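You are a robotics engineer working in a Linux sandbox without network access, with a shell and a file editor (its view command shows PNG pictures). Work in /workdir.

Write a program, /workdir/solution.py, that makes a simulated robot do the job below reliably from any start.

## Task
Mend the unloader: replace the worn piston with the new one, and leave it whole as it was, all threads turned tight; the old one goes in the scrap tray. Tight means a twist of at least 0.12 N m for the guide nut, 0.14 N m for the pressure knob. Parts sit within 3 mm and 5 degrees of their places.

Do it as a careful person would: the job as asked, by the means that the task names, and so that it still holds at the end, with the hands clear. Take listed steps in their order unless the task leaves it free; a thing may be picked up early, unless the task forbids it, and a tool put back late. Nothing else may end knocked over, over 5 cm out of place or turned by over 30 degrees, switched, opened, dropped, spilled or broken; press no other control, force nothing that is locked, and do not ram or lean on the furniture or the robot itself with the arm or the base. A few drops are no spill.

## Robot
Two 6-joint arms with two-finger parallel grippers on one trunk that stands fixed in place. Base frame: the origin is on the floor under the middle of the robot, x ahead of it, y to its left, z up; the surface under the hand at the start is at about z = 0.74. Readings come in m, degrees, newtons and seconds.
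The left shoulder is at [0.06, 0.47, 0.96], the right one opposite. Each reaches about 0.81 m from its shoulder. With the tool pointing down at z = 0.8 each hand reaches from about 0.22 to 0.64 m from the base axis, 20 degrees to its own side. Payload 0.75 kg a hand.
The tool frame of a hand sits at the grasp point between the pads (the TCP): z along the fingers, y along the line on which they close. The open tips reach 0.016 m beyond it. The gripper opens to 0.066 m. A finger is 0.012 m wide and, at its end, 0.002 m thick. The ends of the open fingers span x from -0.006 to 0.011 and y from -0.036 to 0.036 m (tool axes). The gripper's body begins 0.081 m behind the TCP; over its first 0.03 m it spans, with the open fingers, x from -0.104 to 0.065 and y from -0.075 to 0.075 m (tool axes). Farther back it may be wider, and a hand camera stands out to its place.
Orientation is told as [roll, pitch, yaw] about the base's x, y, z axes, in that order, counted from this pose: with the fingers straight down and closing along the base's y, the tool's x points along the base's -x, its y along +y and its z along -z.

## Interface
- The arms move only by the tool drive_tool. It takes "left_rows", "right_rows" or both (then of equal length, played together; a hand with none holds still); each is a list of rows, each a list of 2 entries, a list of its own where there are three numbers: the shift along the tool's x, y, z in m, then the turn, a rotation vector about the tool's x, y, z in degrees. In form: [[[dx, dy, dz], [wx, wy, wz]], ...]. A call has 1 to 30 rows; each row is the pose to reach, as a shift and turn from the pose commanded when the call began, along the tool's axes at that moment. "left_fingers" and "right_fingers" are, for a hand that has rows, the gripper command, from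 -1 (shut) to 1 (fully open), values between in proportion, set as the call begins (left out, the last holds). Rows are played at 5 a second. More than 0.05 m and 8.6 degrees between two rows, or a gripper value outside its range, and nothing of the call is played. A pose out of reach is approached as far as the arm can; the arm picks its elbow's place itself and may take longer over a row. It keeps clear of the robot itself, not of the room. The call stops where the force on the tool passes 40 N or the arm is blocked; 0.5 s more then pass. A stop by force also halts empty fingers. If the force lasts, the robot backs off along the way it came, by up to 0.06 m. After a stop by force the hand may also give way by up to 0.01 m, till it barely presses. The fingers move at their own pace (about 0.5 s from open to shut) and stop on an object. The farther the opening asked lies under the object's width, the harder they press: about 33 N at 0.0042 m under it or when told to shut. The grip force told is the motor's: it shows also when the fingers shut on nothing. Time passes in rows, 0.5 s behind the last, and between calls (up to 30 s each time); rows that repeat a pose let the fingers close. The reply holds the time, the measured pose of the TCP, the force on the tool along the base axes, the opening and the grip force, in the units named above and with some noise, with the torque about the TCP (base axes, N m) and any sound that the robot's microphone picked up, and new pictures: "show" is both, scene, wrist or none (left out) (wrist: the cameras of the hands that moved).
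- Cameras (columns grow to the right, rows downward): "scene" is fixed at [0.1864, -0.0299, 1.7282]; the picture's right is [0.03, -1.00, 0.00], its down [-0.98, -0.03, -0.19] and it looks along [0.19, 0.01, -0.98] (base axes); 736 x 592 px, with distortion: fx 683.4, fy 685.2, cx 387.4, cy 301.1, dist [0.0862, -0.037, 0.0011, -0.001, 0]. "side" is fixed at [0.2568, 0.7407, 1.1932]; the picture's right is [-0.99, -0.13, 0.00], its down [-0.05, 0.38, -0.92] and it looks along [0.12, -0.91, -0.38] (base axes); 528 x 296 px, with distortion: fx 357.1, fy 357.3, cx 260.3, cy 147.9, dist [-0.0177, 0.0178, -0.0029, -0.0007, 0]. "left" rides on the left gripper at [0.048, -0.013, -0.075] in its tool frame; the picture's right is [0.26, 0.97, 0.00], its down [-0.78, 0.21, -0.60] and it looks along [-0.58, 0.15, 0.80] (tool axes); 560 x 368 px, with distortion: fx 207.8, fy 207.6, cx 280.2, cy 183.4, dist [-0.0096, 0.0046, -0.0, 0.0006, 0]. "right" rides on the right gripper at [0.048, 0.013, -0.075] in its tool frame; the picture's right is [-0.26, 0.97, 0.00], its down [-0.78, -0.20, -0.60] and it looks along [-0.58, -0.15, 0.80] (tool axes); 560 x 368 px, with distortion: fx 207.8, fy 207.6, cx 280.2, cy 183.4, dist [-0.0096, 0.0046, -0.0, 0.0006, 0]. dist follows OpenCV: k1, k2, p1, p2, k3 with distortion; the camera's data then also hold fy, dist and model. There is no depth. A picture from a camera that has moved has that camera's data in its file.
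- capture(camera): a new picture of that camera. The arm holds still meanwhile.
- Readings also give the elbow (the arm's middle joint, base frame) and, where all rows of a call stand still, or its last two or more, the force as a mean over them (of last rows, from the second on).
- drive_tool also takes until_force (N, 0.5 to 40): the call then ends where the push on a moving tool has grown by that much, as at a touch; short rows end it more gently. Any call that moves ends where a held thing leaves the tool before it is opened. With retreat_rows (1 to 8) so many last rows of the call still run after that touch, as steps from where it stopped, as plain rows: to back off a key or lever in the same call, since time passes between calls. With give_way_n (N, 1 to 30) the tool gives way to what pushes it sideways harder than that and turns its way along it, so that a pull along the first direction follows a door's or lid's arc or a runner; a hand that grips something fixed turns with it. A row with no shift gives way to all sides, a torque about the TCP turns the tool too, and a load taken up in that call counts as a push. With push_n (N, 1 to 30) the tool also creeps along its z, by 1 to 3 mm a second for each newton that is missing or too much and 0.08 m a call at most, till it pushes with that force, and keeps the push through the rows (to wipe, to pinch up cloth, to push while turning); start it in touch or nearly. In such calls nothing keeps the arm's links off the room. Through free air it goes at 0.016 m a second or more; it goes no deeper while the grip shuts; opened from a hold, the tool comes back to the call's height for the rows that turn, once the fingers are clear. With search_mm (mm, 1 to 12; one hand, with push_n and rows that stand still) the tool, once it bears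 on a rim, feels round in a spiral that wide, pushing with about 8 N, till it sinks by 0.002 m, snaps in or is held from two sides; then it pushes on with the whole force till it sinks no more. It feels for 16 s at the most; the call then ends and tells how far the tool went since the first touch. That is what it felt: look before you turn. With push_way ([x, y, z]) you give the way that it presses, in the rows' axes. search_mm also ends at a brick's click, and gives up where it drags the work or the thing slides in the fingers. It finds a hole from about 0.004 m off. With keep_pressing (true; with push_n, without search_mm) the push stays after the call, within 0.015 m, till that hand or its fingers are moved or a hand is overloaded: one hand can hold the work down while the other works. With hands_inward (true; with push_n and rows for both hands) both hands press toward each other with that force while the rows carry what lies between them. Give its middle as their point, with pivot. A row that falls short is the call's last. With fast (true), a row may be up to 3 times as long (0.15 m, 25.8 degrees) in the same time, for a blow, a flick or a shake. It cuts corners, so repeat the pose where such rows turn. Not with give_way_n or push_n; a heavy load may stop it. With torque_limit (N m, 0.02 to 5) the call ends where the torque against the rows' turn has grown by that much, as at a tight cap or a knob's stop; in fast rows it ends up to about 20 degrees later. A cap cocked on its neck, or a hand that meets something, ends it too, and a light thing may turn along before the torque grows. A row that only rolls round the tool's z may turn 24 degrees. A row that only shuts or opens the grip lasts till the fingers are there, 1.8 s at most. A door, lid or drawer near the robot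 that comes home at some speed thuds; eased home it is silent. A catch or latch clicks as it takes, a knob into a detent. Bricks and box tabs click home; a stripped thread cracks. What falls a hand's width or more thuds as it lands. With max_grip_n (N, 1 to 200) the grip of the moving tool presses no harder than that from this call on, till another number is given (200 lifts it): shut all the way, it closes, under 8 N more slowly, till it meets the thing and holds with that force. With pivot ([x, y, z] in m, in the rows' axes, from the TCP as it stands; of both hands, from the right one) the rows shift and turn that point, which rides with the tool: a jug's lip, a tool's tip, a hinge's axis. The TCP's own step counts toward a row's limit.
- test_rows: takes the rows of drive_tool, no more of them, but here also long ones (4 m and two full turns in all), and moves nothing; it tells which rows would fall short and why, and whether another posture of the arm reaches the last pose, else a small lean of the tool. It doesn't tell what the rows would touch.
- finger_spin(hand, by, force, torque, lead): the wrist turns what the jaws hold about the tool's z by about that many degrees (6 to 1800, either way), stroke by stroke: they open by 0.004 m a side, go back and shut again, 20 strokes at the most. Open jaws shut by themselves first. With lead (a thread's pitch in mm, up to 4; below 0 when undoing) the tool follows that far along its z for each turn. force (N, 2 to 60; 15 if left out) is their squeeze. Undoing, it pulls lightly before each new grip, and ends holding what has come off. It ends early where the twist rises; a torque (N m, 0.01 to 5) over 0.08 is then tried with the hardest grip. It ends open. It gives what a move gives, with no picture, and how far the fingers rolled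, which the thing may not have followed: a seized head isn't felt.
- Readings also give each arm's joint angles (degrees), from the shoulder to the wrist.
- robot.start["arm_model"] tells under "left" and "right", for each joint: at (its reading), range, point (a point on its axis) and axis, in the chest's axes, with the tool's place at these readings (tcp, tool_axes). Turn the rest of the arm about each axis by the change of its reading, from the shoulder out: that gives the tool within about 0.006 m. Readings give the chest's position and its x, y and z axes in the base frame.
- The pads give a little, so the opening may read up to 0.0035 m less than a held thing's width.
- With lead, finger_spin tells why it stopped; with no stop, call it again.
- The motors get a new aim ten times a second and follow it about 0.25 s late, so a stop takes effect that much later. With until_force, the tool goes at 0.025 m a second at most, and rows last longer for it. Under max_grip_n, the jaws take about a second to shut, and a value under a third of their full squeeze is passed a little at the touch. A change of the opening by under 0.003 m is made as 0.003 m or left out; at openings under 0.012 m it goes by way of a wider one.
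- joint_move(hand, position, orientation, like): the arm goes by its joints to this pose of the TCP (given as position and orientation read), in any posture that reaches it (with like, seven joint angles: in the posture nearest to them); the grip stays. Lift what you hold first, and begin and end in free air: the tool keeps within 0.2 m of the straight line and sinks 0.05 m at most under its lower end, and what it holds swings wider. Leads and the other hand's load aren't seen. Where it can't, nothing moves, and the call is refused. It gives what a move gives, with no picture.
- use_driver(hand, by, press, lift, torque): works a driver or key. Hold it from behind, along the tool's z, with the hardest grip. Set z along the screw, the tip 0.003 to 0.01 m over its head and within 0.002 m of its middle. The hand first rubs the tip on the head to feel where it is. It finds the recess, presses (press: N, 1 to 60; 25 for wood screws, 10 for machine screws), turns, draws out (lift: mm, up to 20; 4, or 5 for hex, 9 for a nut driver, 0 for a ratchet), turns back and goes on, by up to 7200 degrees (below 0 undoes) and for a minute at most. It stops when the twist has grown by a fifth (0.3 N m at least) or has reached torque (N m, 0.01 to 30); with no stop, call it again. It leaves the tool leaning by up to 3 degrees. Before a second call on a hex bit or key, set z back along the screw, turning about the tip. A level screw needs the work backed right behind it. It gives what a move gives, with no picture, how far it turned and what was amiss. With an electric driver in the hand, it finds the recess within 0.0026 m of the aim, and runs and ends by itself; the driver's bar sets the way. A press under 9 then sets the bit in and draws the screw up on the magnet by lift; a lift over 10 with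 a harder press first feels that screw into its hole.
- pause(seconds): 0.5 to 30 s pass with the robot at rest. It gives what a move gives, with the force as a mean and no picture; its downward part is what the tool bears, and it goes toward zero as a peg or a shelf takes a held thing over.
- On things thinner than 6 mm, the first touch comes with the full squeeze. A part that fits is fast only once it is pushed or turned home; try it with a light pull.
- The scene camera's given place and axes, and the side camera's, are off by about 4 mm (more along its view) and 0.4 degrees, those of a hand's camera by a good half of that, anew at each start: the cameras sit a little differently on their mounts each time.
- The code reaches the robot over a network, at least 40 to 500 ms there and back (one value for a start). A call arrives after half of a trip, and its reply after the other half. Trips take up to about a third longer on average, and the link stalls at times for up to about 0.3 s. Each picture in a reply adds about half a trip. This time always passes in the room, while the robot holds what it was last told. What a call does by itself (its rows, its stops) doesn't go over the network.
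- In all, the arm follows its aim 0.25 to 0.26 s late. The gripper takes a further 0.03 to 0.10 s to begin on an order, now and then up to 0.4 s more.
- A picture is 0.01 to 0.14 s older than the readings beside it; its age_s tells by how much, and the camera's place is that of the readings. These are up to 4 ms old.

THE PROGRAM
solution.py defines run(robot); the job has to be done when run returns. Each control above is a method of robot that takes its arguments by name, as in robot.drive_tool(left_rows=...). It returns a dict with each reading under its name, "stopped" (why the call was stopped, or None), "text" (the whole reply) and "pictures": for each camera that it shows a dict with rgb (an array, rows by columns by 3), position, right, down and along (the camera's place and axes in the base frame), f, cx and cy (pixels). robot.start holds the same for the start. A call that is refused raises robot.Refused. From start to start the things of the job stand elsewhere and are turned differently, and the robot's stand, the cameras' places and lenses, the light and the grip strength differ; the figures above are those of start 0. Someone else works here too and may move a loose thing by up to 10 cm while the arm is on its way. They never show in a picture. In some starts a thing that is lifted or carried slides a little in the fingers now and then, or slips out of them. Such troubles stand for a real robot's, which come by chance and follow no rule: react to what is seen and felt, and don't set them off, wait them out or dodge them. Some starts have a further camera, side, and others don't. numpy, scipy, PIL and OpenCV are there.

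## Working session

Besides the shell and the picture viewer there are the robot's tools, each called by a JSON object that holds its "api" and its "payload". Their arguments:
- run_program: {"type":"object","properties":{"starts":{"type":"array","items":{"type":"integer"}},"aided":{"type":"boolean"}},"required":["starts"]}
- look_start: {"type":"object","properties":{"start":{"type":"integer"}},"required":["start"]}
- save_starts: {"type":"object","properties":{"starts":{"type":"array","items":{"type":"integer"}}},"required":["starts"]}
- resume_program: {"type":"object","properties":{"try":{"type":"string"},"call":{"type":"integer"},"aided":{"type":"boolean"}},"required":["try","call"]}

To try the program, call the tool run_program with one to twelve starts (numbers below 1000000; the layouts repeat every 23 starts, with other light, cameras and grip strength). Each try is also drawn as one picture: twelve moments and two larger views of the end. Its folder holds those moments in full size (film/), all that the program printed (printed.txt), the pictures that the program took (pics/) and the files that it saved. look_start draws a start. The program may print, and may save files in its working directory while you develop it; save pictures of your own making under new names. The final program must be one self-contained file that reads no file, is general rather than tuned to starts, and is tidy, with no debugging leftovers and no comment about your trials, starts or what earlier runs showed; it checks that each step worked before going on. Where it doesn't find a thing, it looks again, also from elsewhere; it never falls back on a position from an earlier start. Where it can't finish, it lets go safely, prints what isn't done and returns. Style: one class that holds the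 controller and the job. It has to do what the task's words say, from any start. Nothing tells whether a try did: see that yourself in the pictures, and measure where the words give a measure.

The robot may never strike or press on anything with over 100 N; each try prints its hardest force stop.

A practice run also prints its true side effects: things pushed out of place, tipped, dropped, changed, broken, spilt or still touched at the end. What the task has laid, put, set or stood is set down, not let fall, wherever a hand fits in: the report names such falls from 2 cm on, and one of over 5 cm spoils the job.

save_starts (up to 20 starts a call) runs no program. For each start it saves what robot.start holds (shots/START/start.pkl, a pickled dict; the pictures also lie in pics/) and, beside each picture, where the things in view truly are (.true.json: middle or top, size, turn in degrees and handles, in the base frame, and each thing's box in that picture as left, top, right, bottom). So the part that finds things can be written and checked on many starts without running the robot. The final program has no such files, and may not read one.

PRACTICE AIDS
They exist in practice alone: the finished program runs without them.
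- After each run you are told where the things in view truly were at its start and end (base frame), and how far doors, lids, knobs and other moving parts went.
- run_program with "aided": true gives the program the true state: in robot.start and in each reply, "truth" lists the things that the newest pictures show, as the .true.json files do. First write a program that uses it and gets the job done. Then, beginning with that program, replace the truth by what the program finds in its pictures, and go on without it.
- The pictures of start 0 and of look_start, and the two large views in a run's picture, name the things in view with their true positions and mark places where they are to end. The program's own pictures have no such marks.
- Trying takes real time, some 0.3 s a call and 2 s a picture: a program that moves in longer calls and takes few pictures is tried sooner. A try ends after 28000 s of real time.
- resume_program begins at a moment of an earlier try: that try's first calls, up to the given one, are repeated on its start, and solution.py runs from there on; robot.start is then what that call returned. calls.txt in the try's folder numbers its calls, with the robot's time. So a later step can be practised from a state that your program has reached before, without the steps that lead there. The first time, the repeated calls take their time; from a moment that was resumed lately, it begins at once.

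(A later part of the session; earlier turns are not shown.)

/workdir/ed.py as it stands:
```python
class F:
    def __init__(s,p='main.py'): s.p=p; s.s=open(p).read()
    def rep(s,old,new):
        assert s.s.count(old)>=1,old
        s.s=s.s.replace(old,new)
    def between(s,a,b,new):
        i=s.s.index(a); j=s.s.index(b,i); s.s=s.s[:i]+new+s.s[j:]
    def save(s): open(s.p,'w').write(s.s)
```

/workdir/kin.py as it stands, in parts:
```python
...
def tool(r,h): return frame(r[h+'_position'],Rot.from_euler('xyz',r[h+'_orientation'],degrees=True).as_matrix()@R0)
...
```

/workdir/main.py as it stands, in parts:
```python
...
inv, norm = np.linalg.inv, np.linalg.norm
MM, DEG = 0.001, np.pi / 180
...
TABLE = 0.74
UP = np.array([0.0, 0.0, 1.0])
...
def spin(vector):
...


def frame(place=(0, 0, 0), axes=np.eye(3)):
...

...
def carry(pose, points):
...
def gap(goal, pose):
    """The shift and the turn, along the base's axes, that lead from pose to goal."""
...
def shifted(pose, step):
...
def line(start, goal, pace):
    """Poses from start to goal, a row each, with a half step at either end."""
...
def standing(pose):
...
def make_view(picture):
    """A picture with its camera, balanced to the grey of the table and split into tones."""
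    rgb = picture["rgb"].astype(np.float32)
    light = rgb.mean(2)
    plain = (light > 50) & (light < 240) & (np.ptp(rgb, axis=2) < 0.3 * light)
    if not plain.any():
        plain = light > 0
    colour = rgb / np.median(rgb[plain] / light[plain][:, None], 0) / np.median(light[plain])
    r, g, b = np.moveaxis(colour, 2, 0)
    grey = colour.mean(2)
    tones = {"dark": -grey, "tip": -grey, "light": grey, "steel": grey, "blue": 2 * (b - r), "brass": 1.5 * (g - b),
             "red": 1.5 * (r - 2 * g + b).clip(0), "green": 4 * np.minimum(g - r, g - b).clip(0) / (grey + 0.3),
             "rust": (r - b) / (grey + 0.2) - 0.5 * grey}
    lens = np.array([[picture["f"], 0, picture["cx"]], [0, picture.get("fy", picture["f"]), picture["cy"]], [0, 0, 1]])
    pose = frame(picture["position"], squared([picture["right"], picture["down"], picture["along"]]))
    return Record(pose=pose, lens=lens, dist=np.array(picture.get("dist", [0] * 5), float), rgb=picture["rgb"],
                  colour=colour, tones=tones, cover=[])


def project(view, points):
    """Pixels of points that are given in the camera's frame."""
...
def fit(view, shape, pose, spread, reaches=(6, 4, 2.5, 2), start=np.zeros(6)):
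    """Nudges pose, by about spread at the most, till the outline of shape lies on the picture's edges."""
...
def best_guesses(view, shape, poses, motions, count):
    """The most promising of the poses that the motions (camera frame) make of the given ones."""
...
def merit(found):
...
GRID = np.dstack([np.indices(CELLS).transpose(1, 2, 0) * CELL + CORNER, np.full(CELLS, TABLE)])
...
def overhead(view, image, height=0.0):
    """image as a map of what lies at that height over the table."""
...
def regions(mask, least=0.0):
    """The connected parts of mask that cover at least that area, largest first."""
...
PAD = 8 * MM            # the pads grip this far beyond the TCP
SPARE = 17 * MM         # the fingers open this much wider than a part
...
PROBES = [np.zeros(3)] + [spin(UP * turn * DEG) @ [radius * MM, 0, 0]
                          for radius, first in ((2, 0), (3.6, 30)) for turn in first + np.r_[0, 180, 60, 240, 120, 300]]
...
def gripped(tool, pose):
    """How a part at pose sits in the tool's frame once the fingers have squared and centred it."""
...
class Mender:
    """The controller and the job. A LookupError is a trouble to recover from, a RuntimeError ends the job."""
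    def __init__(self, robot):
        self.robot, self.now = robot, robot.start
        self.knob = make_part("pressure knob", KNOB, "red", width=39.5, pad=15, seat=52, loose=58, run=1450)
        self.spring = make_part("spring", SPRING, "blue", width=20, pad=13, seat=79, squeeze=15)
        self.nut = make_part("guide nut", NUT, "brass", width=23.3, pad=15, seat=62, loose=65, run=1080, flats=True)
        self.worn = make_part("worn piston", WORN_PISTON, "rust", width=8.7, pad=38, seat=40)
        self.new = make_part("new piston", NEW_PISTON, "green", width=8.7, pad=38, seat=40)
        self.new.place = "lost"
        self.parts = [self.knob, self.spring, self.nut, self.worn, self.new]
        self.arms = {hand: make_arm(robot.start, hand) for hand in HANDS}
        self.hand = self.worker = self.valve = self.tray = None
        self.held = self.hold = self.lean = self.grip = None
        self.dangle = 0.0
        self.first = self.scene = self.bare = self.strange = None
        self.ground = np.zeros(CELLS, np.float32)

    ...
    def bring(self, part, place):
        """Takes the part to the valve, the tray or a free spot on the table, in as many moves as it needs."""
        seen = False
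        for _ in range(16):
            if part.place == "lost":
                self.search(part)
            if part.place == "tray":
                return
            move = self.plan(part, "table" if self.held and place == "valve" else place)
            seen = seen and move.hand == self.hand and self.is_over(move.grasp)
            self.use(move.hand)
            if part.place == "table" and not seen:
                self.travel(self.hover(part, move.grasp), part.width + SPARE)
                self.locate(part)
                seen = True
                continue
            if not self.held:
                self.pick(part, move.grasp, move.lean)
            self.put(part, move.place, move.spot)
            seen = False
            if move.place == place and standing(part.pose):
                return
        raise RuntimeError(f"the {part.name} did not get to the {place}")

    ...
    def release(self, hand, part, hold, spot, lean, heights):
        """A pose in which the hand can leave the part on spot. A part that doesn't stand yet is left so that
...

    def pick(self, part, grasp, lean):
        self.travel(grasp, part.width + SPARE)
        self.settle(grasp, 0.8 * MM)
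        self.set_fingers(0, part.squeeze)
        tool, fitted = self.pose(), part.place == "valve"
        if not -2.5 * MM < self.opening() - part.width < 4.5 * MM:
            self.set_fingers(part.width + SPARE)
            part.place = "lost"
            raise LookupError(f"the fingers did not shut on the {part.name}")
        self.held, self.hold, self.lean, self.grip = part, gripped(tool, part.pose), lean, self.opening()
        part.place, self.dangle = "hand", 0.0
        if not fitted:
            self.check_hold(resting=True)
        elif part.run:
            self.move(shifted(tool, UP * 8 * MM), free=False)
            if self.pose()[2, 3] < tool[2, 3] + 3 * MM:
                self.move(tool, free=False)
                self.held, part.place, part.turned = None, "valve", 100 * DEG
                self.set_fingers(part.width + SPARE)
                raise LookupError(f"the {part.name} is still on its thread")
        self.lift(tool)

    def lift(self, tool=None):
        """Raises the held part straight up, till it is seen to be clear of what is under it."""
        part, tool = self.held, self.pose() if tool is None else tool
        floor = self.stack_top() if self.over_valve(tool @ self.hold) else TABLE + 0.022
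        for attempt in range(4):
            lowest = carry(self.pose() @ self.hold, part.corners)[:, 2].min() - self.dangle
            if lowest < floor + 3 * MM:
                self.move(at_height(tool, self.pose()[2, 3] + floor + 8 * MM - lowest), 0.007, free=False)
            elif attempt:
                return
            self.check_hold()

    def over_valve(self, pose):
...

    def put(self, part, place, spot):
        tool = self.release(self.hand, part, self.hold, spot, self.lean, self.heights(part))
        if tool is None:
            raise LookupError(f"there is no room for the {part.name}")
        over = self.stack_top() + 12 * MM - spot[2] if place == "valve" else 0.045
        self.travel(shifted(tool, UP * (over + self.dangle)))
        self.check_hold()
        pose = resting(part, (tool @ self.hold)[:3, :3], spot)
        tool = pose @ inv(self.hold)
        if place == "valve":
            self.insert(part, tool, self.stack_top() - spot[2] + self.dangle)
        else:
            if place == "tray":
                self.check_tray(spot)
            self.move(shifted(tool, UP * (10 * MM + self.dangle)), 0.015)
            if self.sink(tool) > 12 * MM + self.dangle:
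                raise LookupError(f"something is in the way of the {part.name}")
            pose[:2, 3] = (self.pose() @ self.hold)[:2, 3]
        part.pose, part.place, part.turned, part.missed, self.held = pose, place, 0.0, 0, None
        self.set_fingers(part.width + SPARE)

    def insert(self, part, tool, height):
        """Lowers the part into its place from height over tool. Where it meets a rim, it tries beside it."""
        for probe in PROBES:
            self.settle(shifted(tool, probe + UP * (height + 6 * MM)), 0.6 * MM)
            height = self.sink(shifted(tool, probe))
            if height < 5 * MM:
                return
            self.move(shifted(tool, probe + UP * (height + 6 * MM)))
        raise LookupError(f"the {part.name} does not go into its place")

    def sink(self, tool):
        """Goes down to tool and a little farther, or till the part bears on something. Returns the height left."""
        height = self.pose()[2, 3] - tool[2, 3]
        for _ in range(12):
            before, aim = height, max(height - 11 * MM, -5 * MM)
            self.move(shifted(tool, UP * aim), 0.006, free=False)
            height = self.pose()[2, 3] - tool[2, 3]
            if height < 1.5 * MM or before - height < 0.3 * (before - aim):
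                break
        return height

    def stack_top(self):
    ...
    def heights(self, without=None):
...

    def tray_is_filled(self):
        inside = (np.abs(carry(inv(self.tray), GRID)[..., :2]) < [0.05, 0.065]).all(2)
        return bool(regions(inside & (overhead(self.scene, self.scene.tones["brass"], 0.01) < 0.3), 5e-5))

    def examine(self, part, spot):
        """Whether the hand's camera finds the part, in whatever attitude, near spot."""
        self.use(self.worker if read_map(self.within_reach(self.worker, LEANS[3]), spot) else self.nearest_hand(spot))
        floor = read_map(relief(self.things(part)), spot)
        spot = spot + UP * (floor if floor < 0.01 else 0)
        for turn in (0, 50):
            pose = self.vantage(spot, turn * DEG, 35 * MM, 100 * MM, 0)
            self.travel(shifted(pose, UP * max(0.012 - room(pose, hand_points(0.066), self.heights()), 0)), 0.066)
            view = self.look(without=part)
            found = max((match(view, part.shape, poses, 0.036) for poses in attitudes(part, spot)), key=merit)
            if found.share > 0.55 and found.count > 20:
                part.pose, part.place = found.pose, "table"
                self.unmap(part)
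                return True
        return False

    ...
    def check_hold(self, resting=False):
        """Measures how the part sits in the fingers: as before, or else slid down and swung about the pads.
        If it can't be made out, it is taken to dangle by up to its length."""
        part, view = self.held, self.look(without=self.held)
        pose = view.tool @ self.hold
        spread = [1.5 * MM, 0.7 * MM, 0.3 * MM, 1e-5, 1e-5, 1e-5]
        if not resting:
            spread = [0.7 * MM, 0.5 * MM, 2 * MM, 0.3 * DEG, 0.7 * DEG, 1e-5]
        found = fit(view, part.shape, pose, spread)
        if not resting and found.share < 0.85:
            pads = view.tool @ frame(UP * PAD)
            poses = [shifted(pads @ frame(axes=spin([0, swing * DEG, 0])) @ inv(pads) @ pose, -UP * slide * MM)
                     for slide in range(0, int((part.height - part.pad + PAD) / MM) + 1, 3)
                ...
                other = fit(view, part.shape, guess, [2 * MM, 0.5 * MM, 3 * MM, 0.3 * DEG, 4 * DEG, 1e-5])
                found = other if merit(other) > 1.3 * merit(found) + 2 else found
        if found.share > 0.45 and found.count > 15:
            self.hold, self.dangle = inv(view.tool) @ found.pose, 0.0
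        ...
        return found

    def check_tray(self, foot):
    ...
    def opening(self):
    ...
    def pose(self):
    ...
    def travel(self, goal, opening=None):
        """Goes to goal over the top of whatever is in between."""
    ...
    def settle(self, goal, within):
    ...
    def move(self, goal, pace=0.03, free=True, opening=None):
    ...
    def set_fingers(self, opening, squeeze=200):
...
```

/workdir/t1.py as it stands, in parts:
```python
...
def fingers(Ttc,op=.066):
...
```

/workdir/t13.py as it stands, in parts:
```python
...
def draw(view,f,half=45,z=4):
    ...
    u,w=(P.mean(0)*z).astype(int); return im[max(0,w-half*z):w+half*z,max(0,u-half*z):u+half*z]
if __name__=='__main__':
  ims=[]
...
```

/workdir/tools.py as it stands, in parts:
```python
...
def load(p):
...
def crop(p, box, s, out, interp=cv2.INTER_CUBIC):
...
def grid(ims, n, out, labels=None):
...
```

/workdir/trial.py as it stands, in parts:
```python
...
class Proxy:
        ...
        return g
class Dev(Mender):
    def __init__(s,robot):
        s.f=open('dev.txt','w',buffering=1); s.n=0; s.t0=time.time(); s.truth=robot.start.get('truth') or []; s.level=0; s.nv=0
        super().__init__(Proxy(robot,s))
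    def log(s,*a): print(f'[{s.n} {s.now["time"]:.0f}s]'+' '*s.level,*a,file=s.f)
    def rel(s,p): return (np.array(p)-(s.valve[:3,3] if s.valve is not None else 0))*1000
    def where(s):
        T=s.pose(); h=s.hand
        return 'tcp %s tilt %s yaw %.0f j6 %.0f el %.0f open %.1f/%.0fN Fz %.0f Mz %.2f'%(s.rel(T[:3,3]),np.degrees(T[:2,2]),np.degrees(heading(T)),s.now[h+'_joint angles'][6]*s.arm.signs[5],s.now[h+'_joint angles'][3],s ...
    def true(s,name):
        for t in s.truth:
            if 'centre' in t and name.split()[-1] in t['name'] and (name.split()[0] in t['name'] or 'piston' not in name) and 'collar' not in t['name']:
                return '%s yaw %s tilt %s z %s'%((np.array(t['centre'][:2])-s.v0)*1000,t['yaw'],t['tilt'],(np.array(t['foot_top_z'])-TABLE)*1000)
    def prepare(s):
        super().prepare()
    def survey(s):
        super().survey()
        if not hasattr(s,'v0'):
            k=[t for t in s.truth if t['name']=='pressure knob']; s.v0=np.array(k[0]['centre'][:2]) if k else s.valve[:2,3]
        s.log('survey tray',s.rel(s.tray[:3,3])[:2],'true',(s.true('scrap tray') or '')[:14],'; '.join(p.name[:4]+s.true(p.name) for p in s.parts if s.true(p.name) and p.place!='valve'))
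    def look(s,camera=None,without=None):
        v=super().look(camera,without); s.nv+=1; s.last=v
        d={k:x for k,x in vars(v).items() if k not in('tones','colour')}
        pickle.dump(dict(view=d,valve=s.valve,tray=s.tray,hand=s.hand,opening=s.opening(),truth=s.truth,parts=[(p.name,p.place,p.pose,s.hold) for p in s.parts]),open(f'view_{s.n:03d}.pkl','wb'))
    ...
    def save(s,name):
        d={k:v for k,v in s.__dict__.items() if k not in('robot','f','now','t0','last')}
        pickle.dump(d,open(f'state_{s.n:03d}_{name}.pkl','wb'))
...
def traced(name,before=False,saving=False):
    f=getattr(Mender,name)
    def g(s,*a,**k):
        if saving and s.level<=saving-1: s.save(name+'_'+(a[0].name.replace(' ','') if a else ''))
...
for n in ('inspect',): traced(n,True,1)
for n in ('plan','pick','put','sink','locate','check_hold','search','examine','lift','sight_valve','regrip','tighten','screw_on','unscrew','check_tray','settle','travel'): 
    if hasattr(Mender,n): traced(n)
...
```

{"api": "resume_program", "payload": {"try": "023_start3", "call": 230, "aided": true}}

```text
start 3: the program ran to its end; ended at 458 s after 38 calls; force stops 0; side effects: none; picture: runs/025_start3/film.png
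truly, at the start (base frame, m): new piston middle [0.276, -0.168, 0.772], turned 15.0 degrees; pressure knob middle [0.44, -0.02, 0.825], turned -90.0 degrees; scrap tray top [0.375, 0.133, 0.744], turned -98.0 degrees; scrap tray middle [0.375, 0.133, 0.753], turned -98.0 degrees; piston collar middle [0.38, -0.185, 0.747], turned -90.0 degrees; brush strip middle [0.41, -0.362, 0.758], turned 0.0 degrees; leaflet middle [0.638, -0.08, 0.873], turned -93.0 degrees; brush strip middle [0.41, -0.412, 0.758], turned 0.0 degrees; brush strip middle [0.41, -0.462, 0.758], turned 0.0 degrees
truly, at the end (base frame, m): new piston middle [0.44, -0.02, 0.812], turned 12.0 degrees; valve spring middle [0.45, -0.188, 0.756], turned -100.0 degrees; guide nut middle [0.44, -0.02, 0.811], turned 79.0 degrees; pressure knob middle [0.314, -0.026, 0.773], turned 115.0 degrees; worn piston middle [0.356, 0.101, 0.776], turned -78.0 degrees; scrap tray top [0.375, 0.133, 0.744], turned -98.0 degrees; piston collar middle [0.38, -0.185, 0.747], turned -90.0 degrees; leaflet middle [0.638, -0.08, 0.873], turned -93.0 degrees; brush strip middle [0.41, -0.362, 0.758], turned 0.0 degrees; brush strip middle [0.41, -0.412, 0.758], turned 0.0 degrees; brush strip middle [0.41, -0.462, 0.758], turned 0.0 degrees; scrap tray middle [0.375, 0.133, 0.753], turned -98.0 degrees; brush strip middle [0.41, -0.512, 0.758], turned 0.0 degrees
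0 t 436.6 tcpz 47 foot 26 rel 21 tilt 0 open 20.1 13.0 None
0 t 437.7 tcpz 50 foot 29 rel 21 tilt 1 open 20.1 12.9 None
1 t 438.9 tcpz 61 foot 39 rel 22 tilt 1 open 20.1 13.1 None
2 t 440.1 tcpz 70 foot 49 rel 21 tilt 1 open 20.1 13.2 None
3 t 441.2 tcpz 80 foot 58 rel 22 tilt 1 open 20.1 12.9 None
4 t 442.4 tcpz 89 foot 67 rel 22 tilt 1 open 20.1 12.5 None
5 t 443.5 tcpz 99 foot 77 rel 22 tilt 1 open 20.1 12.4 None
6 t 444.7 tcpz 109 foot 87 rel 22 tilt 1 open 20.1 13.0 None
7 t 445.8 tcpz 118 foot 97 rel 21 tilt 1 open 20.1 13.1 None
8 t 446.9 tcpz 128 foot -3 rel 131 tilt 97 open 20.5 0.1 None
9 t 448.4 tcpz 131 foot 0 rel 131 tilt 0 open 0.8 0.2 stopped in row 1 (right hand): the held thing left the tool; the commanded pose is now the measured one
side t 449.6 tcpz 130 foot 0 rel 130 tilt 0 open 0.8 0.1 None
side t 450.8 tcpz 131 foot 0 rel 131 tilt 0 open 0.8 0.0 None
side t 452.0 tcpz 130 foot 0 rel 130 tilt 0 open 0.8 0.0 None
side t 453.1 tcpz 130 foot 0 rel 130 tilt 0 open 0.8 0.1 None
side t 454.3 tcpz 131 foot 0 rel 131 tilt 0 open 0.8 0.0 None
side t 455.4 tcpz 130 foot 0 rel 130 tilt 0 open 0.8 0.0 None
side t 456.6 tcpz 129 foot 0 rel 129 tilt 0 open 0.8 0.1 None
side t 457.7 tcpz 129 foot 0 rel 129 tilt 0 open 0.8 0.0 None
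```

```bash
cd /workdir; cat > t16.py <<'EOF'
from tools import grid,pickle,crop,glob,pic
from main import *
np.set_printoptions(precision=2,suppress=True,linewidth=200)
def redo(v):
    P=dict(rgb=v.rgb,f=v.lens[0,0],fy=v.lens[1,1],cx=v.lens[0,2],cy=v.lens[1,2],dist=v.dist,position=v.pose[:3,3],right=v.pose[:3,0],down=v.pose[:3,1],along=v.pose[:3,2])
    w=make_view(P); w.cover=v.cover; w.tool=getattr(v,'tool',None); return w
ims=[]
for f in sorted(glob.glob('runs/0*/view_*.pkl')):
    d=pickle.load(open(f,'rb')); v=Record(**d['view'])
    if v.rgb.shape[1]!=736 or d['tray'] is None: continue
    v=redo(v); tray=d['tray']
    inside=(np.abs(carry(inv(tray),GRID)[...,:2])<[0.05,0.065]).all(2)
    b=overhead(v,v.tones['brass'],0.01)[inside]
    st=[p[1] for p in d['parts'] if p[0]=='worn piston'][0]
    print(f,st,np.percentile(b,[0,0.3,1,2,5,50]))
    u,w=project(v,carry(inv(v.pose),tray[None,:3,3]))[0].astype(int)
    if st=='tray': ims.append(crop(np.ascontiguousarray(v.rgb[...,::-1]),(u-65,w-55,u+65,w+55),3,None))
grid(ims[:8],4,'v/a.jpg')
EOF
python t16.py
```

```text
runs/018_start46/view_322.pkl tray [0.35 0.39 0.43 0.52 1.11 1.63]
runs/021_start47/view_266.pkl tray [0.32 0.36 0.42 0.55 0.89 1.34]
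runs/022_start10/view_035.pkl valve [0.82 0.89 0.96 1.02 1.1  1.6 ]
runs/022_start10/view_044.pkl valve [0.84 0.89 0.97 1.03 1.11 1.6 ]
runs/022_start10/view_053.pkl valve [0.85 0.89 0.96 1.02 1.1  1.6 ]
runs/022_start10/view_061.pkl valve [0.83 0.9  0.96 1.02 1.1  1.6 ]
runs/022_start10/view_074.pkl valve [0.83 0.9  0.96 1.02 1.1  1.6 ]
runs/022_start10/view_081.pkl valve [0.85 0.9  0.97 1.03 1.11 1.6 ]
runs/022_start10/view_087.pkl valve [0.84 0.89 0.96 1.02 1.1  1.6 ]
runs/022_start10/view_088.pkl valve [0.85 0.89 0.96 1.03 1.1  1.6 ]
runs/022_start13/view_073.pkl valve [1.04 1.13 1.18 1.24 1.3  1.53]
runs/022_start13/view_079.pkl valve [1.05 1.11 1.18 1.24 1.3  1.53]
runs/022_start13/view_085.pkl valve [1.05 1.11 1.18 1.24 1.3  1.53]
runs/022_start13/view_094.pkl valve [1.05 1.12 1.18 1.24 1.3  1.53]
runs/022_start13/view_100.pkl valve [1.05 1.11 1.18 1.23 1.3  1.53]
runs/022_start13/view_106.pkl valve [1.05 1.1  1.19 1.24 1.3  1.53]
runs/022_start13/view_112.pkl valve [1.06 1.11 1.18 1.23 1.3  1.53]
runs/022_start13/view_121.pkl valve [1.05 1.11 1.18 1.24 1.3  1.53]
runs/022_start13/view_127.pkl valve [1.06 1.12 1.18 1.23 1.3  1.53]
runs/022_start13/view_128.pkl valve [1.04 1.12 1.18 1.24 1.3  1.53]
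runs/022_start3/view_021.pkl valve [1.01 1.05 1.12 1.19 1.27 1.8 ]
runs/022_start3/view_065.pkl valve [1.01 1.05 1.13 1.2  1.27 1.81]
runs/022_start5/view_053.pkl valve [0.84 0.89 0.94 1.   1.09 1.62]
runs/022_start8/view_019.pkl valve [0.76 0.79 0.81 0.84 0.89 1.2 ]
runs/023_start3/view_313.pkl tray [0.41 0.45 0.52 0.63 1.15 1.72]
runs/023_start3/view_319.pkl lost [0.43 0.45 0.51 0.63 1.15 1.72]
runs/023_start3/view_320.pkl lost [0.43 0.45 0.51 0.63 1.15 1.72]
runs/023_start5/view_337.pkl tray [0.34 0.36 0.41 0.51 0.94 1.51]
```

View /workdir/v/a.jpg

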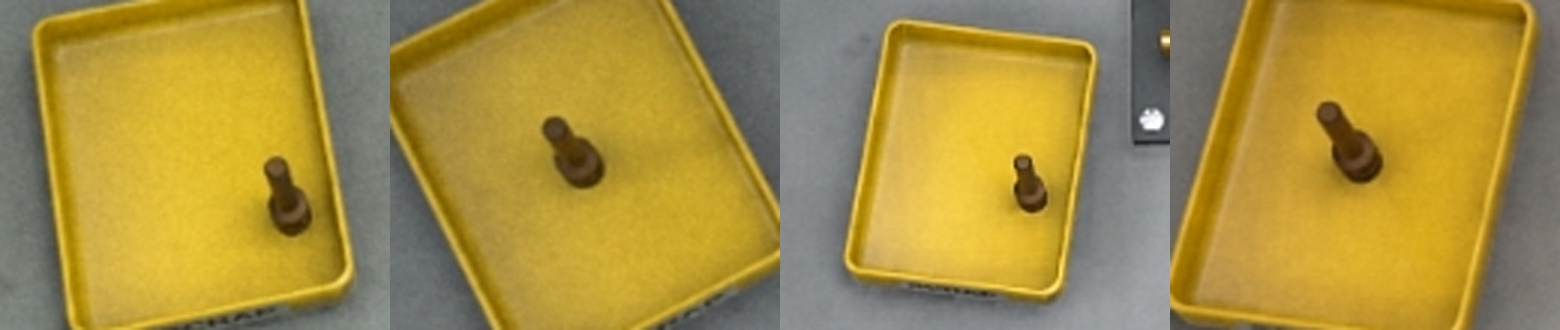

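```bash
cd /workdir; cat > t17.py <<'EOF'
from tools import grid,pickle,crop,glob,pic
from main import *
from t13 import draw
import main,sys
np.set_printoptions(precision=1,suppress=True,linewidth=200)
def redo(v):
    P=dict(rgb=v.rgb,f=v.lens[0,0],fy=v.lens[1,1],cx=v.lens[0,2],cy=v.lens[1,2],dist=v.dist,position=v.pose[:3,3],right=v.pose[:3,0],down=v.pose[:3,1],along=v.pose[:3,2])
    w=make_view(P); w.cover=v.cover; w.tool=getattr(v,'tool',None); return w
class R: 
    start=pickle.load(open('shots/0/start.pkl','rb'))
M=Mender(R)
def cases(pat):
  for f in sorted(glob.glob(f'runs/{pat}/view_*.pkl')):
    d=pickle.load(open(f,'rb')); v=Record(**d['view'])
    if v.rgb.shape[1]!=560 or not d['truth']: continue
    h=[p for p in d['parts'] if p[1]=='hand']
    if not h: continue
    part=[p for p in M.parts if p.name==h[0][0]][0]
    t=[t for t in d['truth'] if 'centre' in t and part.name in t['name']]
    if not t: continue
    yield f,redo(v),part,h[0][3],t[0],d
if __name__=='__main__':
  for f,view,part,hold,t,d in cases(sys.argv[1]):
    pose=view.tool@hold
    if t['foot_top_z'][0]<TABLE+.004: continue
    a=fit(view,part.shape,pose,[0.7 * MM, 0.5 * MM, 2 * MM, 0.3 * DEG, 0.7 * DEG, 1e-5])
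    pads=view.tool@frame(UP*PAD)
    poses=[shifted(pads @ frame(axes=spin([0, swing * DEG, 0])) @ inv(pads) @ pose, -UP * slide * MM) for slide in range(0, int((part.height - part.pad + PAD) / MM) + 1, 3) for swing in range(-18, 19, 6)]
    nudges = np.array([frame(view.pose[:3, :3].T @ view.tool[:3, 0] * x * MM) for x in range(-4, 5)])
    b=max((fit(view, part.shape, g, [2 * MM, 0.5 * MM, 3 * MM, 0.3 * DEG, 4 * DEG, 1e-5]) for g in best_guesses(view, part.shape, poses, nudges, 3)),key=merit)
    def s(x): return 'n%3d %.2f m%3.0f dz %5.1f tilt %4.1f'%(x.count,x.share,merit(x),(carry(x.pose,part.corners)[:,2].min()-t['foot_top_z'][0])*1e3,np.degrees(np.arccos(x.pose[2,2])))
    print(f[5:-4].replace('start','').replace('/view',''),part.name[:5],'z%3.0f t%2d'%((t['foot_top_z'][0]-TABLE)*1e3,t['tilt']),'|',s(a),'|',s(b),'SW' if a.share<.85 and merit(b)>1.3*merit(a)+2 else '')
EOF
python t17.py '02[123]*' > v/o.txt; wc -l v/o.txt; awk '/SW/ || $8<0.75' v/o.txt | head -70
```

```text
109 v/o.txt
022_10_030 new p z 22 t 2 | n 16 0.15 m  2 dz  22.5 tilt  0.3 | n 84 0.74 m 62 dz  -1.6 tilt  2.4 SW
022_10_039 new p z 20 t 8 | n 14 0.13 m  2 dz  25.1 tilt  0.1 | n 90 0.73 m 66 dz  -0.3 tilt  8.1 SW
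022_10_048 new p z 20 t13 | n 11 0.10 m  1 dz  24.8 tilt  0.2 | n 90 0.69 m 62 dz   0.2 tilt 12.8 SW
022_10_056 new p z 21 t18 | n 10 0.09 m  1 dz  23.9 tilt  0.1 | n 91 0.65 m 60 dz   0.0 tilt 16.7 SW
022_10_064 new p z 25 t27 | n 14 0.12 m  2 dz  22.5 tilt  0.4 | n 90 0.60 m 54 dz -10.4 tilt 13.5 SW
023_3_073 sprin z108 t 0 | n 28 0.64 m 18 dz   2.2 tilt  0.3 | n 42 0.91 m 38 dz   0.9 tilt  3.0 SW
023_3_129 worn  z 70 t 0 | n 29 0.47 m 14 dz  -0.3 tilt  0.3 | n 40 0.51 m 20 dz  -0.2 tilt  6.1 SW
023_3_133 worn  z 48 t 6 | n 25 0.32 m  8 dz   0.5 tilt  0.2 | n 61 0.98 m 60 dz  -0.1 tilt  8.3 SW
023_3_233 sprin z 99 t19 | n 19 0.43 m  8 dz  20.7 tilt  0.6 | n 44 0.79 m 35 dz  -0.4 tilt 20.0 SW
023_3_256 press z 80 t16 | n  3 0.02 m  0 dz  41.6 tilt  1.3 | n 83 0.55 m 45 dz   2.5 tilt 13.5 SW
023_5_139 worn  z 71 t 0 | n 17 0.38 m  6 dz  -0.5 tilt  0.4 | n 37 0.66 m 24 dz  -3.6 tilt  5.9 SW
023_5_143 worn  z 49 t 5 | n 20 0.38 m  8 dz   0.8 tilt  0.1 | n 42 0.98 m 41 dz   0.4 tilt  5.5 SW
023_5_348 worn  z 33 t 0 | n 29 0.62 m 18 dz  -6.1 tilt  0.4 | n 44 0.85 m 37 dz  -5.3 tilt  4.5 SW
```

```bash
cd /workdir; grep -E "^02[13]" v/o.txt; cat > t18.py <<'EOF'
from t17 import *
ims=[]
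for f,view,part,hold,t,d in cases('023*'):
    if not any(k in f for k in ('3/view_073','3/view_129','5/view_139','5/view_348')): continue
    pose=view.tool@hold
    a=fit(view,part.shape,pose,[0.7 * MM, 0.5 * MM, 2 * MM, 0.3 * DEG, 0.7 * DEG, 1e-5])
    ims.append(draw(view,a,50,4))
grid(ims,4,'v/a.jpg')
EOF
python t18.py
```

```text
021_47_052 press z 45 t 1 | n111 0.90 m 99 dz   0.5 tilt  0.1 | n127 0.91 m115 dz  -1.8 tilt  4.1 
021_47_064 sprin z 45 t 0 | n 41 0.87 m 36 dz   0.6 tilt  0.1 | n 41 0.87 m 36 dz  -2.8 tilt  5.4 
021_47_100 guide z 45 t 0 | n 49 0.91 m 44 dz   1.4 tilt  0.2 | n 50 0.94 m 47 dz   1.1 tilt  0.2 
021_47_112 worn  z 47 t 0 | n 31 0.79 m 25 dz   2.5 tilt  0.3 | n 35 0.95 m 33 dz  -5.7 tilt  8.1 
021_47_113 worn  z 47 t 0 | n 31 0.78 m 24 dz   2.8 tilt  0.3 | n 36 0.92 m 33 dz   2.9 tilt  4.1 
021_47_130 new p z 78 t 1 | n 34 0.55 m 19 dz  -0.9 tilt  0.8 | n 33 0.33 m 11 dz -34.0 tilt 20.0 
021_47_147 guide z114 t 1 | n 42 0.78 m 33 dz  -0.5 tilt  0.6 | n 41 0.76 m 31 dz  -0.6 tilt  0.8 
021_47_196 sprin z118 t 0 | n 42 0.91 m 38 dz   0.5 tilt  0.4 | n 41 0.89 m 37 dz   1.7 tilt  3.6 
021_47_218 press z121 t 0 | n 96 0.75 m 72 dz  -0.7 tilt  0.7 | n109 0.83 m 91 dz  -2.4 tilt  3.4 
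023_3_057 press z115 t 1 | n106 0.83 m 88 dz  -1.0 tilt  0.7 | n105 0.83 m 88 dz  -1.0 tilt  0.8 
023_3_061 press z 47 t 0 | n116 0.89 m104 dz  -0.3 tilt  0.4 | n120 0.90 m108 dz  -1.1 tilt  2.4 
023_3_073 sprin z108 t 0 | n 28 0.64 m 18 dz   2.2 tilt  0.3 | n 42 0.91 m 38 dz   0.9 tilt  3.0 SW
023_3_077 sprin z 45 t 5 | n 42 0.91 m 38 dz   2.8 tilt  0.2 | n 43 0.96 m 41 dz   0.5 tilt  4.5 
023_3_115 guide z114 t 0 | n 49 0.94 m 46 dz   0.2 tilt  0.0 | n 51 0.96 m 49 dz  -0.7 tilt  2.5 
023_3_118 guide z 46 t 0 | n 49 0.91 m 44 dz   2.2 tilt  0.5 | n 47 0.89 m 42 dz  -0.4 tilt 11.3 
023_3_129 worn  z 70 t 0 | n 29 0.47 m 14 dz  -0.3 tilt  0.3 | n 40 0.51 m 20 dz  -0.2 tilt  6.1 SW
023_3_133 worn  z 48 t 6 | n 25 0.32 m  8 dz   0.5 tilt  0.2 | n 61 0.98 m 60 dz  -0.1 tilt  8.3 SW
023_3_134 worn  z 48 t 6 | n 62 1.00 m 62 dz  -0.3 tilt  8.2 | n 62 0.98 m 61 dz  -0.2 tilt  8.3 
023_3_146 new p z 28 t 1 | n 44 0.62 m 27 dz  -0.4 tilt  0.3 | n 45 0.64 m 29 dz  -0.0 tilt  0.3 
023_3_149 new p z 75 t 1 | n 56 0.82 m 46 dz  -1.4 tilt  0.6 | n 55 0.82 m 45 dz  -1.5 tilt  0.7 
023_3_168 guide z 28 t 0 | n 51 0.98 m 50 dz   0.9 tilt  0.2 | n 49 0.94 m 46 dz   1.0 tilt  1.6 
023_3_171 guide z115 t 1 | n 50 1.00 m 50 dz   0.5 tilt  0.6 | n 43 0.86 m 37 dz  -0.3 tilt  5.1 
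023_3_230 sprin z 25 t 0 | n 44 0.94 m 41 dz   1.5 tilt  0.4 | n 43 0.93 m 40 dz   1.4 tilt  0.1 
023_3_233 sprin z 99 t19 | n 19 0.43 m  8 dz  20.7 tilt  0.6 | n 44 0.79 m 35 dz  -0.4 tilt 20.0 SW
023_3_253 press z 29 t 0 | n109 0.84 m 91 dz  -0.8 tilt  0.2 | n106 0.83 m 88 dz  -0.9 tilt  0.4 
023_3_256 press z 80 t16 | n  3 0.02 m  0 dz  41.6 tilt  1.3 | n 83 0.55 m 45 dz   2.5 tilt 13.5 SW
023_3_331 worn  z  4 t 0 | n 22 1.00 m 22 dz  -2.5 tilt  0.2 | n  8 0.35 m  3 dz  -4.7 tilt 12.3 
023_3_333 worn  z 29 t 0 | n 63 0.90 m 57 dz  -2.5 tilt  0.4 | n 64 0.98 m 63 dz  -1.5 tilt  0.8 
023_3_335 worn  z 47 t 0 | n 66 0.94 m 62 dz  -2.7 tilt  0.5 | n 67 0.99 m 66 dz  -1.9 tilt  0.9 
023_3_336 worn  z 47 t 0 | n 67 0.97 m 65 dz  -2.5 tilt  0.5 | n 66 0.99 m 65 dz  -1.8 tilt  0.8 
023_5_060 press z112 t 1 | n101 0.81 m 82 dz  -0.8 tilt  0.9 | n 99 0.79 m 78 dz  -2.6 tilt  3.6 
023_5_062 press z115 t 0 | n 95 0.76 m 72 dz  -0.2 tilt  0.4 | n 95 0.77 m 73 dz  -0.1 tilt  0.3 
023_5_066 press z 47 t 0 | n114 0.90 m103 dz  -0.9 tilt  0.6 | n115 0.91 m104 dz  -3.1 tilt  4.0 
023_5_079 sprin z107 t 0 | n 38 0.79 m 30 dz  -0.8 tilt  0.2 | n 38 0.81 m 31 dz  -0.9 tilt  0.5 
023_5_081 sprin z115 t 0 | n 37 0.84 m 31 dz   0.0 tilt  0.4 | n 39 0.85 m 33 dz  -5.9 tilt 11.7 
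023_5_084 sprin z 49 t 0 | n 41 0.87 m 36 dz   0.4 tilt  0.2 | n 39 0.81 m 32 dz  -2.2 tilt  4.0 
023_5_120 guide z110 t 0 | n 36 0.86 m 31 dz  -0.5 tilt  0.3 | n 40 0.98 m 39 dz  -0.3 tilt  4.4 
023_5_124 guide z 47 t 0 | n 51 0.96 m 49 dz  -0.2 tilt  0.2 | n 49 0.92 m 45 dz  -0.4 tilt  4.0 
023_5_139 worn  z 71 t 0 | n 17 0.38 m  6 dz  -0.5 tilt  0.4 | n 37 0.66 m 24 dz  -3.6 tilt  5.9 SW
023_5_143 worn  z 49 t 5 | n 20 0.38 m  8 dz   0.8 tilt  0.1 | n 42 0.98 m 41 dz   0.4 tilt  5.5 SW
023_5_144 worn  z 49 t 5 | n 43 0.98 m 42 dz   0.5 tilt  5.5 | n 43 0.98 m 42 dz   0.7 tilt  5.6 
023_5_161 new p z 28 t 1 | n 53 0.59 m 31 dz   0.3 tilt  0.3 | n 59 0.64 m 38 dz   0.8 tilt  0.6 
023_5_164 new p z 76 t 1 | n 62 0.70 m 44 dz  -1.4 tilt  0.9 | n 64 0.72 m 46 dz  -1.3 tilt  1.6 
023_5_187 guide z 31 t 1 | n 54 1.00 m 54 dz  -0.7 tilt  0.1 | n 53 0.98 m 52 dz  -0.6 tilt  0.4 
023_5_190 guide z115 t 1 | n 43 0.98 m 42 dz   0.2 tilt  0.3 | n 43 0.98 m 42 dz   0.1 tilt  0.7 
023_5_248 sprin z 26 t 0 | n 40 0.85 m 34 dz   0.8 tilt  0.1 | n 42 0.88 m 37 dz   0.2 tilt  0.5 
023_5_251 sprin z119 t 1 | n 36 0.88 m 32 dz  -0.3 tilt  0.2 | n 37 0.86 m 32 dz  -6.9 tilt 11.5 
023_5_273 press z 28 t 0 | n104 0.83 m 87 dz  -0.6 tilt  0.4 | n106 0.87 m 92 dz  -4.2 tilt  6.6 
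023_5_276 press z125 t 0 | n 96 0.77 m 74 dz  -0.9 tilt  0.3 | n 97 0.77 m 75 dz  -1.2 tilt  0.9 
023_5_346 worn  z  4 t 0 | n 20 1.00 m 20 dz  -3.3 tilt  0.1 | n 23 0.96 m 22 dz  -4.2 tilt 10.9 
023_5_348 worn  z 33 t 0 | n 29 0.62 m 18 dz  -6.1 tilt  0.4 | n 44 0.85 m 37 dz  -5.3 tilt  4.5 SW
023_5_350 worn  z 50 t 3 | n 45 0.92 m 41 dz  -3.1 tilt  0.8 | n 44 0.92 m 40 dz  -2.8 tilt  1.2 
023_5_351 worn  z 50 t 3 | n 45 0.92 m 41 dz  -3.0 tilt  1.0 | n 44 0.92 m 40 dz  -4.1 tilt  0.4 
```

View /workdir/v/a.jpg

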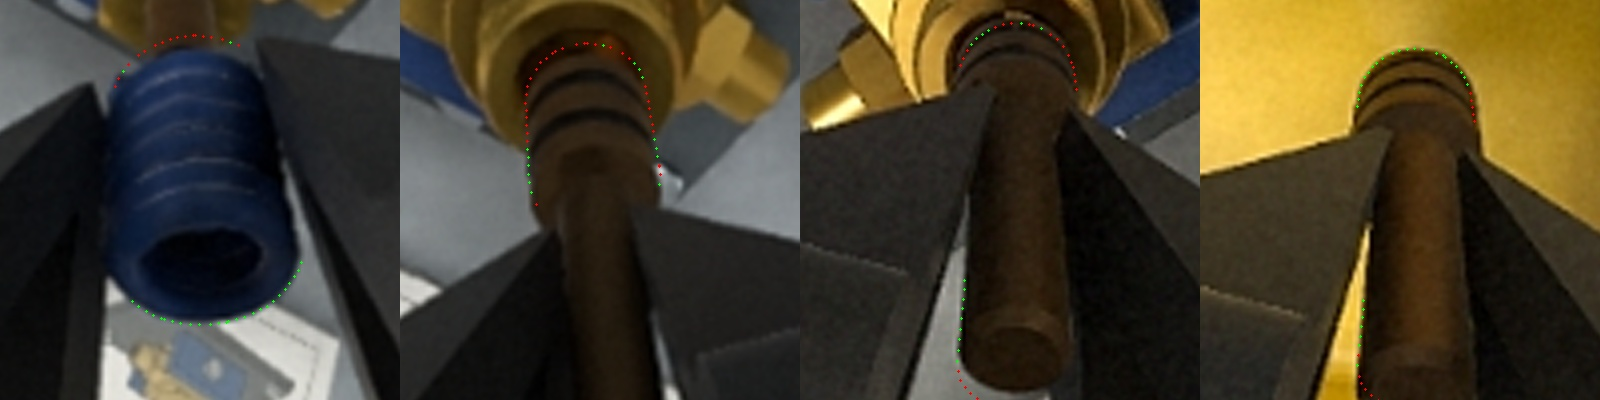

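```bash
cd /workdir; cp main.py main_v2.py; cat > e1.py <<'EOF'
from ed import F
f=F()
f.rep('"rust": (r - b) / (grey + 0.2) - 0.5 * grey}','"rust": 1.5 * (r - g) / (grey + 0.2) - 0.5 * grey}')
f.between('    def tray_is_filled','    def examine','''    def tray_is_filled(self):
        inside = (np.abs(carry(inv(self.tray), GRID)[..., :2]) < [0.055, 0.07]).all(2)
        yellow, rust = (overhead(self.scene, self.scene.tones[tone], 0.01) for tone in ("brass", "rust"))
        return bool(regions(inside & (yellow < 0.42 * np.median(yellow[inside])) & (rust > 0), 5e-5))

''')
f.between('    def pick(self','    def lift(self','''    def pick(self, part, grasp, lean):
        self.travel(grasp, part.width + SPARE)
        self.settle(grasp, 0.8 * MM)
        self.shut_on(part, part.squeeze)
        tool, fitted = self.pose(), part.place == "valve"
        self.held, self.hold, self.lean, self.grip = part, gripped(tool, part.pose), lean, self.opening()
        part.place, self.dangle = "hand", 0.0
        if not fitted:
            self.check_hold(resting=True)
        elif part.run:
            self.move(shifted(tool, UP * 8 * MM), free=False)
            if self.pose()[2, 3] < tool[2, 3] + 3 * MM:
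                self.move(tool, free=False)
                self.held, part.place, part.turned = None, "valve", 100 * DEG
                self.set_fingers(part.width + SPARE)
                raise LookupError(f"the {part.name} is still on its thread")
        self.first_hold = self.hold
        self.lift(tool)

    def shut_on(self, part, squeeze):
        self.set_fingers(0, squeeze)
        if not -2.5 * MM < self.opening() - part.width < 4.5 * MM:
            self.set_fingers(part.width + SPARE)
            part.place = "lost"
            raise LookupError(f"the fingers did not shut on the {part.name}")

''')
f.between('    def put(self','    def sink(self','''    def put(self, part, place, spot):
        """Sets the held part on spot. One that won't go on the valve stays in the hand, clear of it."""
        tool = self.release(self.hand, part, self.hold, spot, self.lean, self.heights(part))
        if tool is None:
            raise LookupError(f"there is no room for the {part.name}")
        pose = tool @ self.hold
        if place != "valve":
            self.set_down(part, pose, place)
        elif not self.insert(part, pose):
            print(f"The {part.name} has to be taken anew.")
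            return self.lift()
        pose[:2, 3] = (spot if place == "valve" else (self.pose() @ self.hold)[:3, 3])[:2]
        part.pose, part.place, part.turned, part.missed, self.held = pose, place, 0.0, 0, None
        self.set_fingers(part.width + SPARE)
        if place == "valve":
            self.shut_on(part, 15)
            self.set_fingers(part.width + SPARE)

    def set_down(self, part, pose, place):
        self.travel(shifted(pose @ inv(self.hold), UP * (0.045 + self.dangle)))
        self.check_hold()
        if place == "tray":
            self.check_tray(pose[:3, 3])
        tool = pose @ inv(self.hold)
        self.move(shifted(tool, UP * (10 * MM + self.dangle)), 0.015)
        if self.sink(tool) > 12 * MM + self.dangle:
            raise LookupError(f"something is in the way of the {part.name}")

    def insert(self, part, pose):
        """Brings the part beside the valve, over it, and down into its place; where it meets a rim, it tries next
        to it. Returns whether the part went in. It gives up as soon as the part has slid in the fingers."""
        height = self.stack_top() - pose[2, 3]
        aside = gap(self.pose() @ self.hold, pose)[:3] * (1 - UP)
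        for offset in (aside * min(1, (part.radius + 0.03) / (norm(aside) + MM)), 0):
            self.travel(shifted(pose @ inv(self.hold), offset + UP * (height + 12 * MM + self.dangle)))
            if self.has_slid():
                return False
        height += self.dangle
        for probe in PROBES:
            tool = shifted(pose @ inv(self.hold), probe)
            self.settle(shifted(tool, UP * (height + 6 * MM)), 0.6 * MM)
            height = self.sink(tool)
            if height < 5 * MM:
                return True
            self.move(shifted(tool, UP * (height + 6 * MM)))
            if self.has_slid():
                break
        return False

    def has_slid(self):
        self.check_hold()
        change = gap(self.hold, self.first_hold)
        return norm(change[:3]) > 6 * MM or norm(change[3:]) > 6 * DEG

''')
f.rep('''            if move.place == place and standing(part.pose):
                return''','''            if part.place == place and standing(part.pose):
                return''')
f.rep('self.held = self.hold = self.lean = self.grip = None','self.held = self.hold = self.first_hold = self.lean = self.grip = None')
f.rep('''                found = other if merit(other) > 1.3 * merit(found) + 2 else found
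''','''                gain = 1.4 if pose[2, 3] - other.pose[2, 3] > 5 * MM else 2.5
                found = other if merit(other) > max(gain * least + 3, merit(found)) else found
''')
f.rep('''            pads = view.tool @ frame(UP * PAD)
''','''            pads, least = view.tool @ frame(UP * PAD), merit(found)
''')
f.save()
EOF
python e1.py; python t17.py '023*' | grep worn; python - <<'EOF'
import subprocess
s=open('/workdir/t16.py').read()
s=s.replace("print(f,st,np.percentile(b,[0,0.3,1,2,5,50]))","print(f[5:],st,Mender.tray_is_filled(Record(tray=tray,scene=v)),end='; ')")
exec(s)
EOF
```

```text
023_3_129 worn  z 70 t 0 | n 34 0.55 m 19 dz  -0.2 tilt  0.3 | n 41 0.59 m 24 dz  -1.4 tilt  4.2 
023_3_133 worn  z 48 t 6 | n 27 0.34 m  9 dz   0.5 tilt  0.2 | n 63 1.00 m 63 dz  -0.6 tilt  7.8 SW
023_3_134 worn  z 48 t 6 | n 61 1.00 m 61 dz  -0.4 tilt  8.2 | n 63 1.00 m 63 dz  -0.9 tilt  7.5 
023_3_331 worn  z  4 t 0 | n 23 1.00 m 23 dz  -2.6 tilt  0.2 | n  8 0.47 m  4 dz  -3.1 tilt  4.5 
023_3_333 worn  z 29 t 0 | n 71 1.00 m 71 dz  -2.4 tilt  0.3 | n 68 1.00 m 68 dz  -2.4 tilt  0.7 
023_3_335 worn  z 47 t 0 | n 70 1.00 m 70 dz  -2.7 tilt  0.5 | n 70 1.00 m 70 dz  -2.8 tilt  0.7 
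023_3_336 worn  z 47 t 0 | n 68 1.00 m 68 dz  -2.5 tilt  0.5 | n 70 1.00 m 70 dz  -2.9 tilt  0.9 
023_5_139 worn  z 71 t 0 | n 14 0.31 m  4 dz  -0.5 tilt  0.4 | n 38 0.68 m 26 dz  -3.5 tilt  5.7 SW
023_5_143 worn  z 49 t 5 | n 21 0.40 m  8 dz   0.8 tilt  0.1 | n 44 1.00 m 44 dz  -1.0 tilt  4.5 SW
023_5_144 worn  z 49 t 5 | n 43 1.00 m 43 dz   0.5 tilt  5.5 | n 44 1.00 m 44 dz   0.6 tilt  5.6 
023_5_346 worn  z  4 t 0 | n 20 1.00 m 20 dz  -3.4 tilt  0.1 | n 23 0.96 m 22 dz  -4.3 tilt 10.9 
023_5_348 worn  z 33 t 0 | n 48 1.00 m 48 dz  -3.4 tilt  1.2 | n 48 1.00 m 48 dz  -5.5 tilt  2.7 
023_5_350 worn  z 50 t 3 | n 49 1.00 m 49 dz  -3.1 tilt  0.8 | n 50 1.00 m 50 dz  -2.7 tilt  1.3 
023_5_351 worn  z 50 t 3 | n 48 1.00 m 48 dz  -3.0 tilt  1.0 | n 48 0.98 m 47 dz  -3.9 tilt  0.5 
018_start46/view_322.pkl tray True; 021_start47/view_266.pkl tray True; 022_start10/view_035.pkl valve False; 022_start10/view_044.pkl valve False; 022_start10/view_053.pkl valve False; 022_start10/view_061.pkl valve False; 022_start10/view_074.pkl valve False; 022_start10/view_081.pkl valve False; 022_start10/view_087.pkl valve False; 022_start10/view_088.pkl valve False; 022_start13/view_073.pkl valve False; 022_start13/view_079.pkl valve False; 022_start13/view_085.pkl valve False; 022_start13/view_094.pkl valve False; 022_start13/view_100.pkl valve False; 022_start13/view_106.pkl valve False; 022_start13/view_112.pkl valve False; 022_start13/view_121.pkl valve False; 022_start13/view_127.pkl valve False; 022_start13/view_128.pkl valve False; 022_start3/view_021.pkl valve False; 022_start3/view_065.pkl valve False; 022_start5/view_053.pkl valve False; 022_start8/view_019.pkl valve False; 023_start3/view_313.pkl tray True; 023_start3/view_319.pkl lost True; 023_start3/view_320.pkl lost True; 023_start5/view_337.pkl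 tray True; 
```

```bash
cd /workdir; cat > e2.py <<'EOF'
from ed import F
f=F('trial.py')
f.rep("class Dev(Mender):","CONFIG=dict(drop=0.0,most=99,only='',seed=0)\nclass Dev(Mender):")
f.rep("""        super().__init__(Proxy(robot,s))
""","""        super().__init__(Proxy(robot,s))
        s.rng=np.random.default_rng(int(robot.start['pictures']['scene']['rgb'].sum())%100000+CONFIG['seed']); s.fuse=None; s.dropped=set()
    def pick(s,part,grasp,lean):
        key=(part.name,s.new.place=='valve'); s.fuse=None
        if key not in s.dropped and len(s.dropped)<CONFIG['most'] and CONFIG['only'] in part.name and s.rng.random()<CONFIG['drop']:
            s.fuse=s.rng.uniform(.02,.24); s.key=key
        return super().pick(part,grasp,lean)
    def play(s,poses,free=True,opening=None):
        if s.held and s.fuse is not None:
            at=s.pose()
            for k,p in enumerate(poses):
                s.fuse-=norm(gap(p,at)[:3]); at=p
                if s.fuse<0:
                    s.fuse=None; s.dropped.add(s.key); part=s.held
                    if not s.over_valve(p) and (p@s.hold)[2,3]>TABLE+.03: p=p@frame(axes=spin(np.r_[s.rng.normal(0,7*DEG,2),0]))
                    Mender.play(s,poses[:k]+line(poses[k-1] if k else s.pose(),p,.03),free,opening)
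                    s.log('## DROP',part.name,'foot',s.rel((s.pose()@s.hold)[:3,3]))
                    s.set_fingers(part.width+.012); s.set_fingers(0); return
        return super().play(poses,free,opening)
""")
f.rep("    f=getattr(Mender,name)\n","    f=getattr(Dev,name)\n")
f.rep("'check_tray','settle'","'check_tray','insert','has_slid','settle'")
f.rep("if k not in('robot','f','now','t0','last')","if k not in('robot','f','now','t0','last','rng','fuse','dropped')")
f.save()
EOF
python e2.py; cat > solution.py <<'EOF'
import sys
sys.path.insert(0,'/workdir')
import trial
trial.CONFIG.update(drop=0.5,most=3)
run=trial.run
EOF
python -c "import solution"
```

```text
(no output)
```

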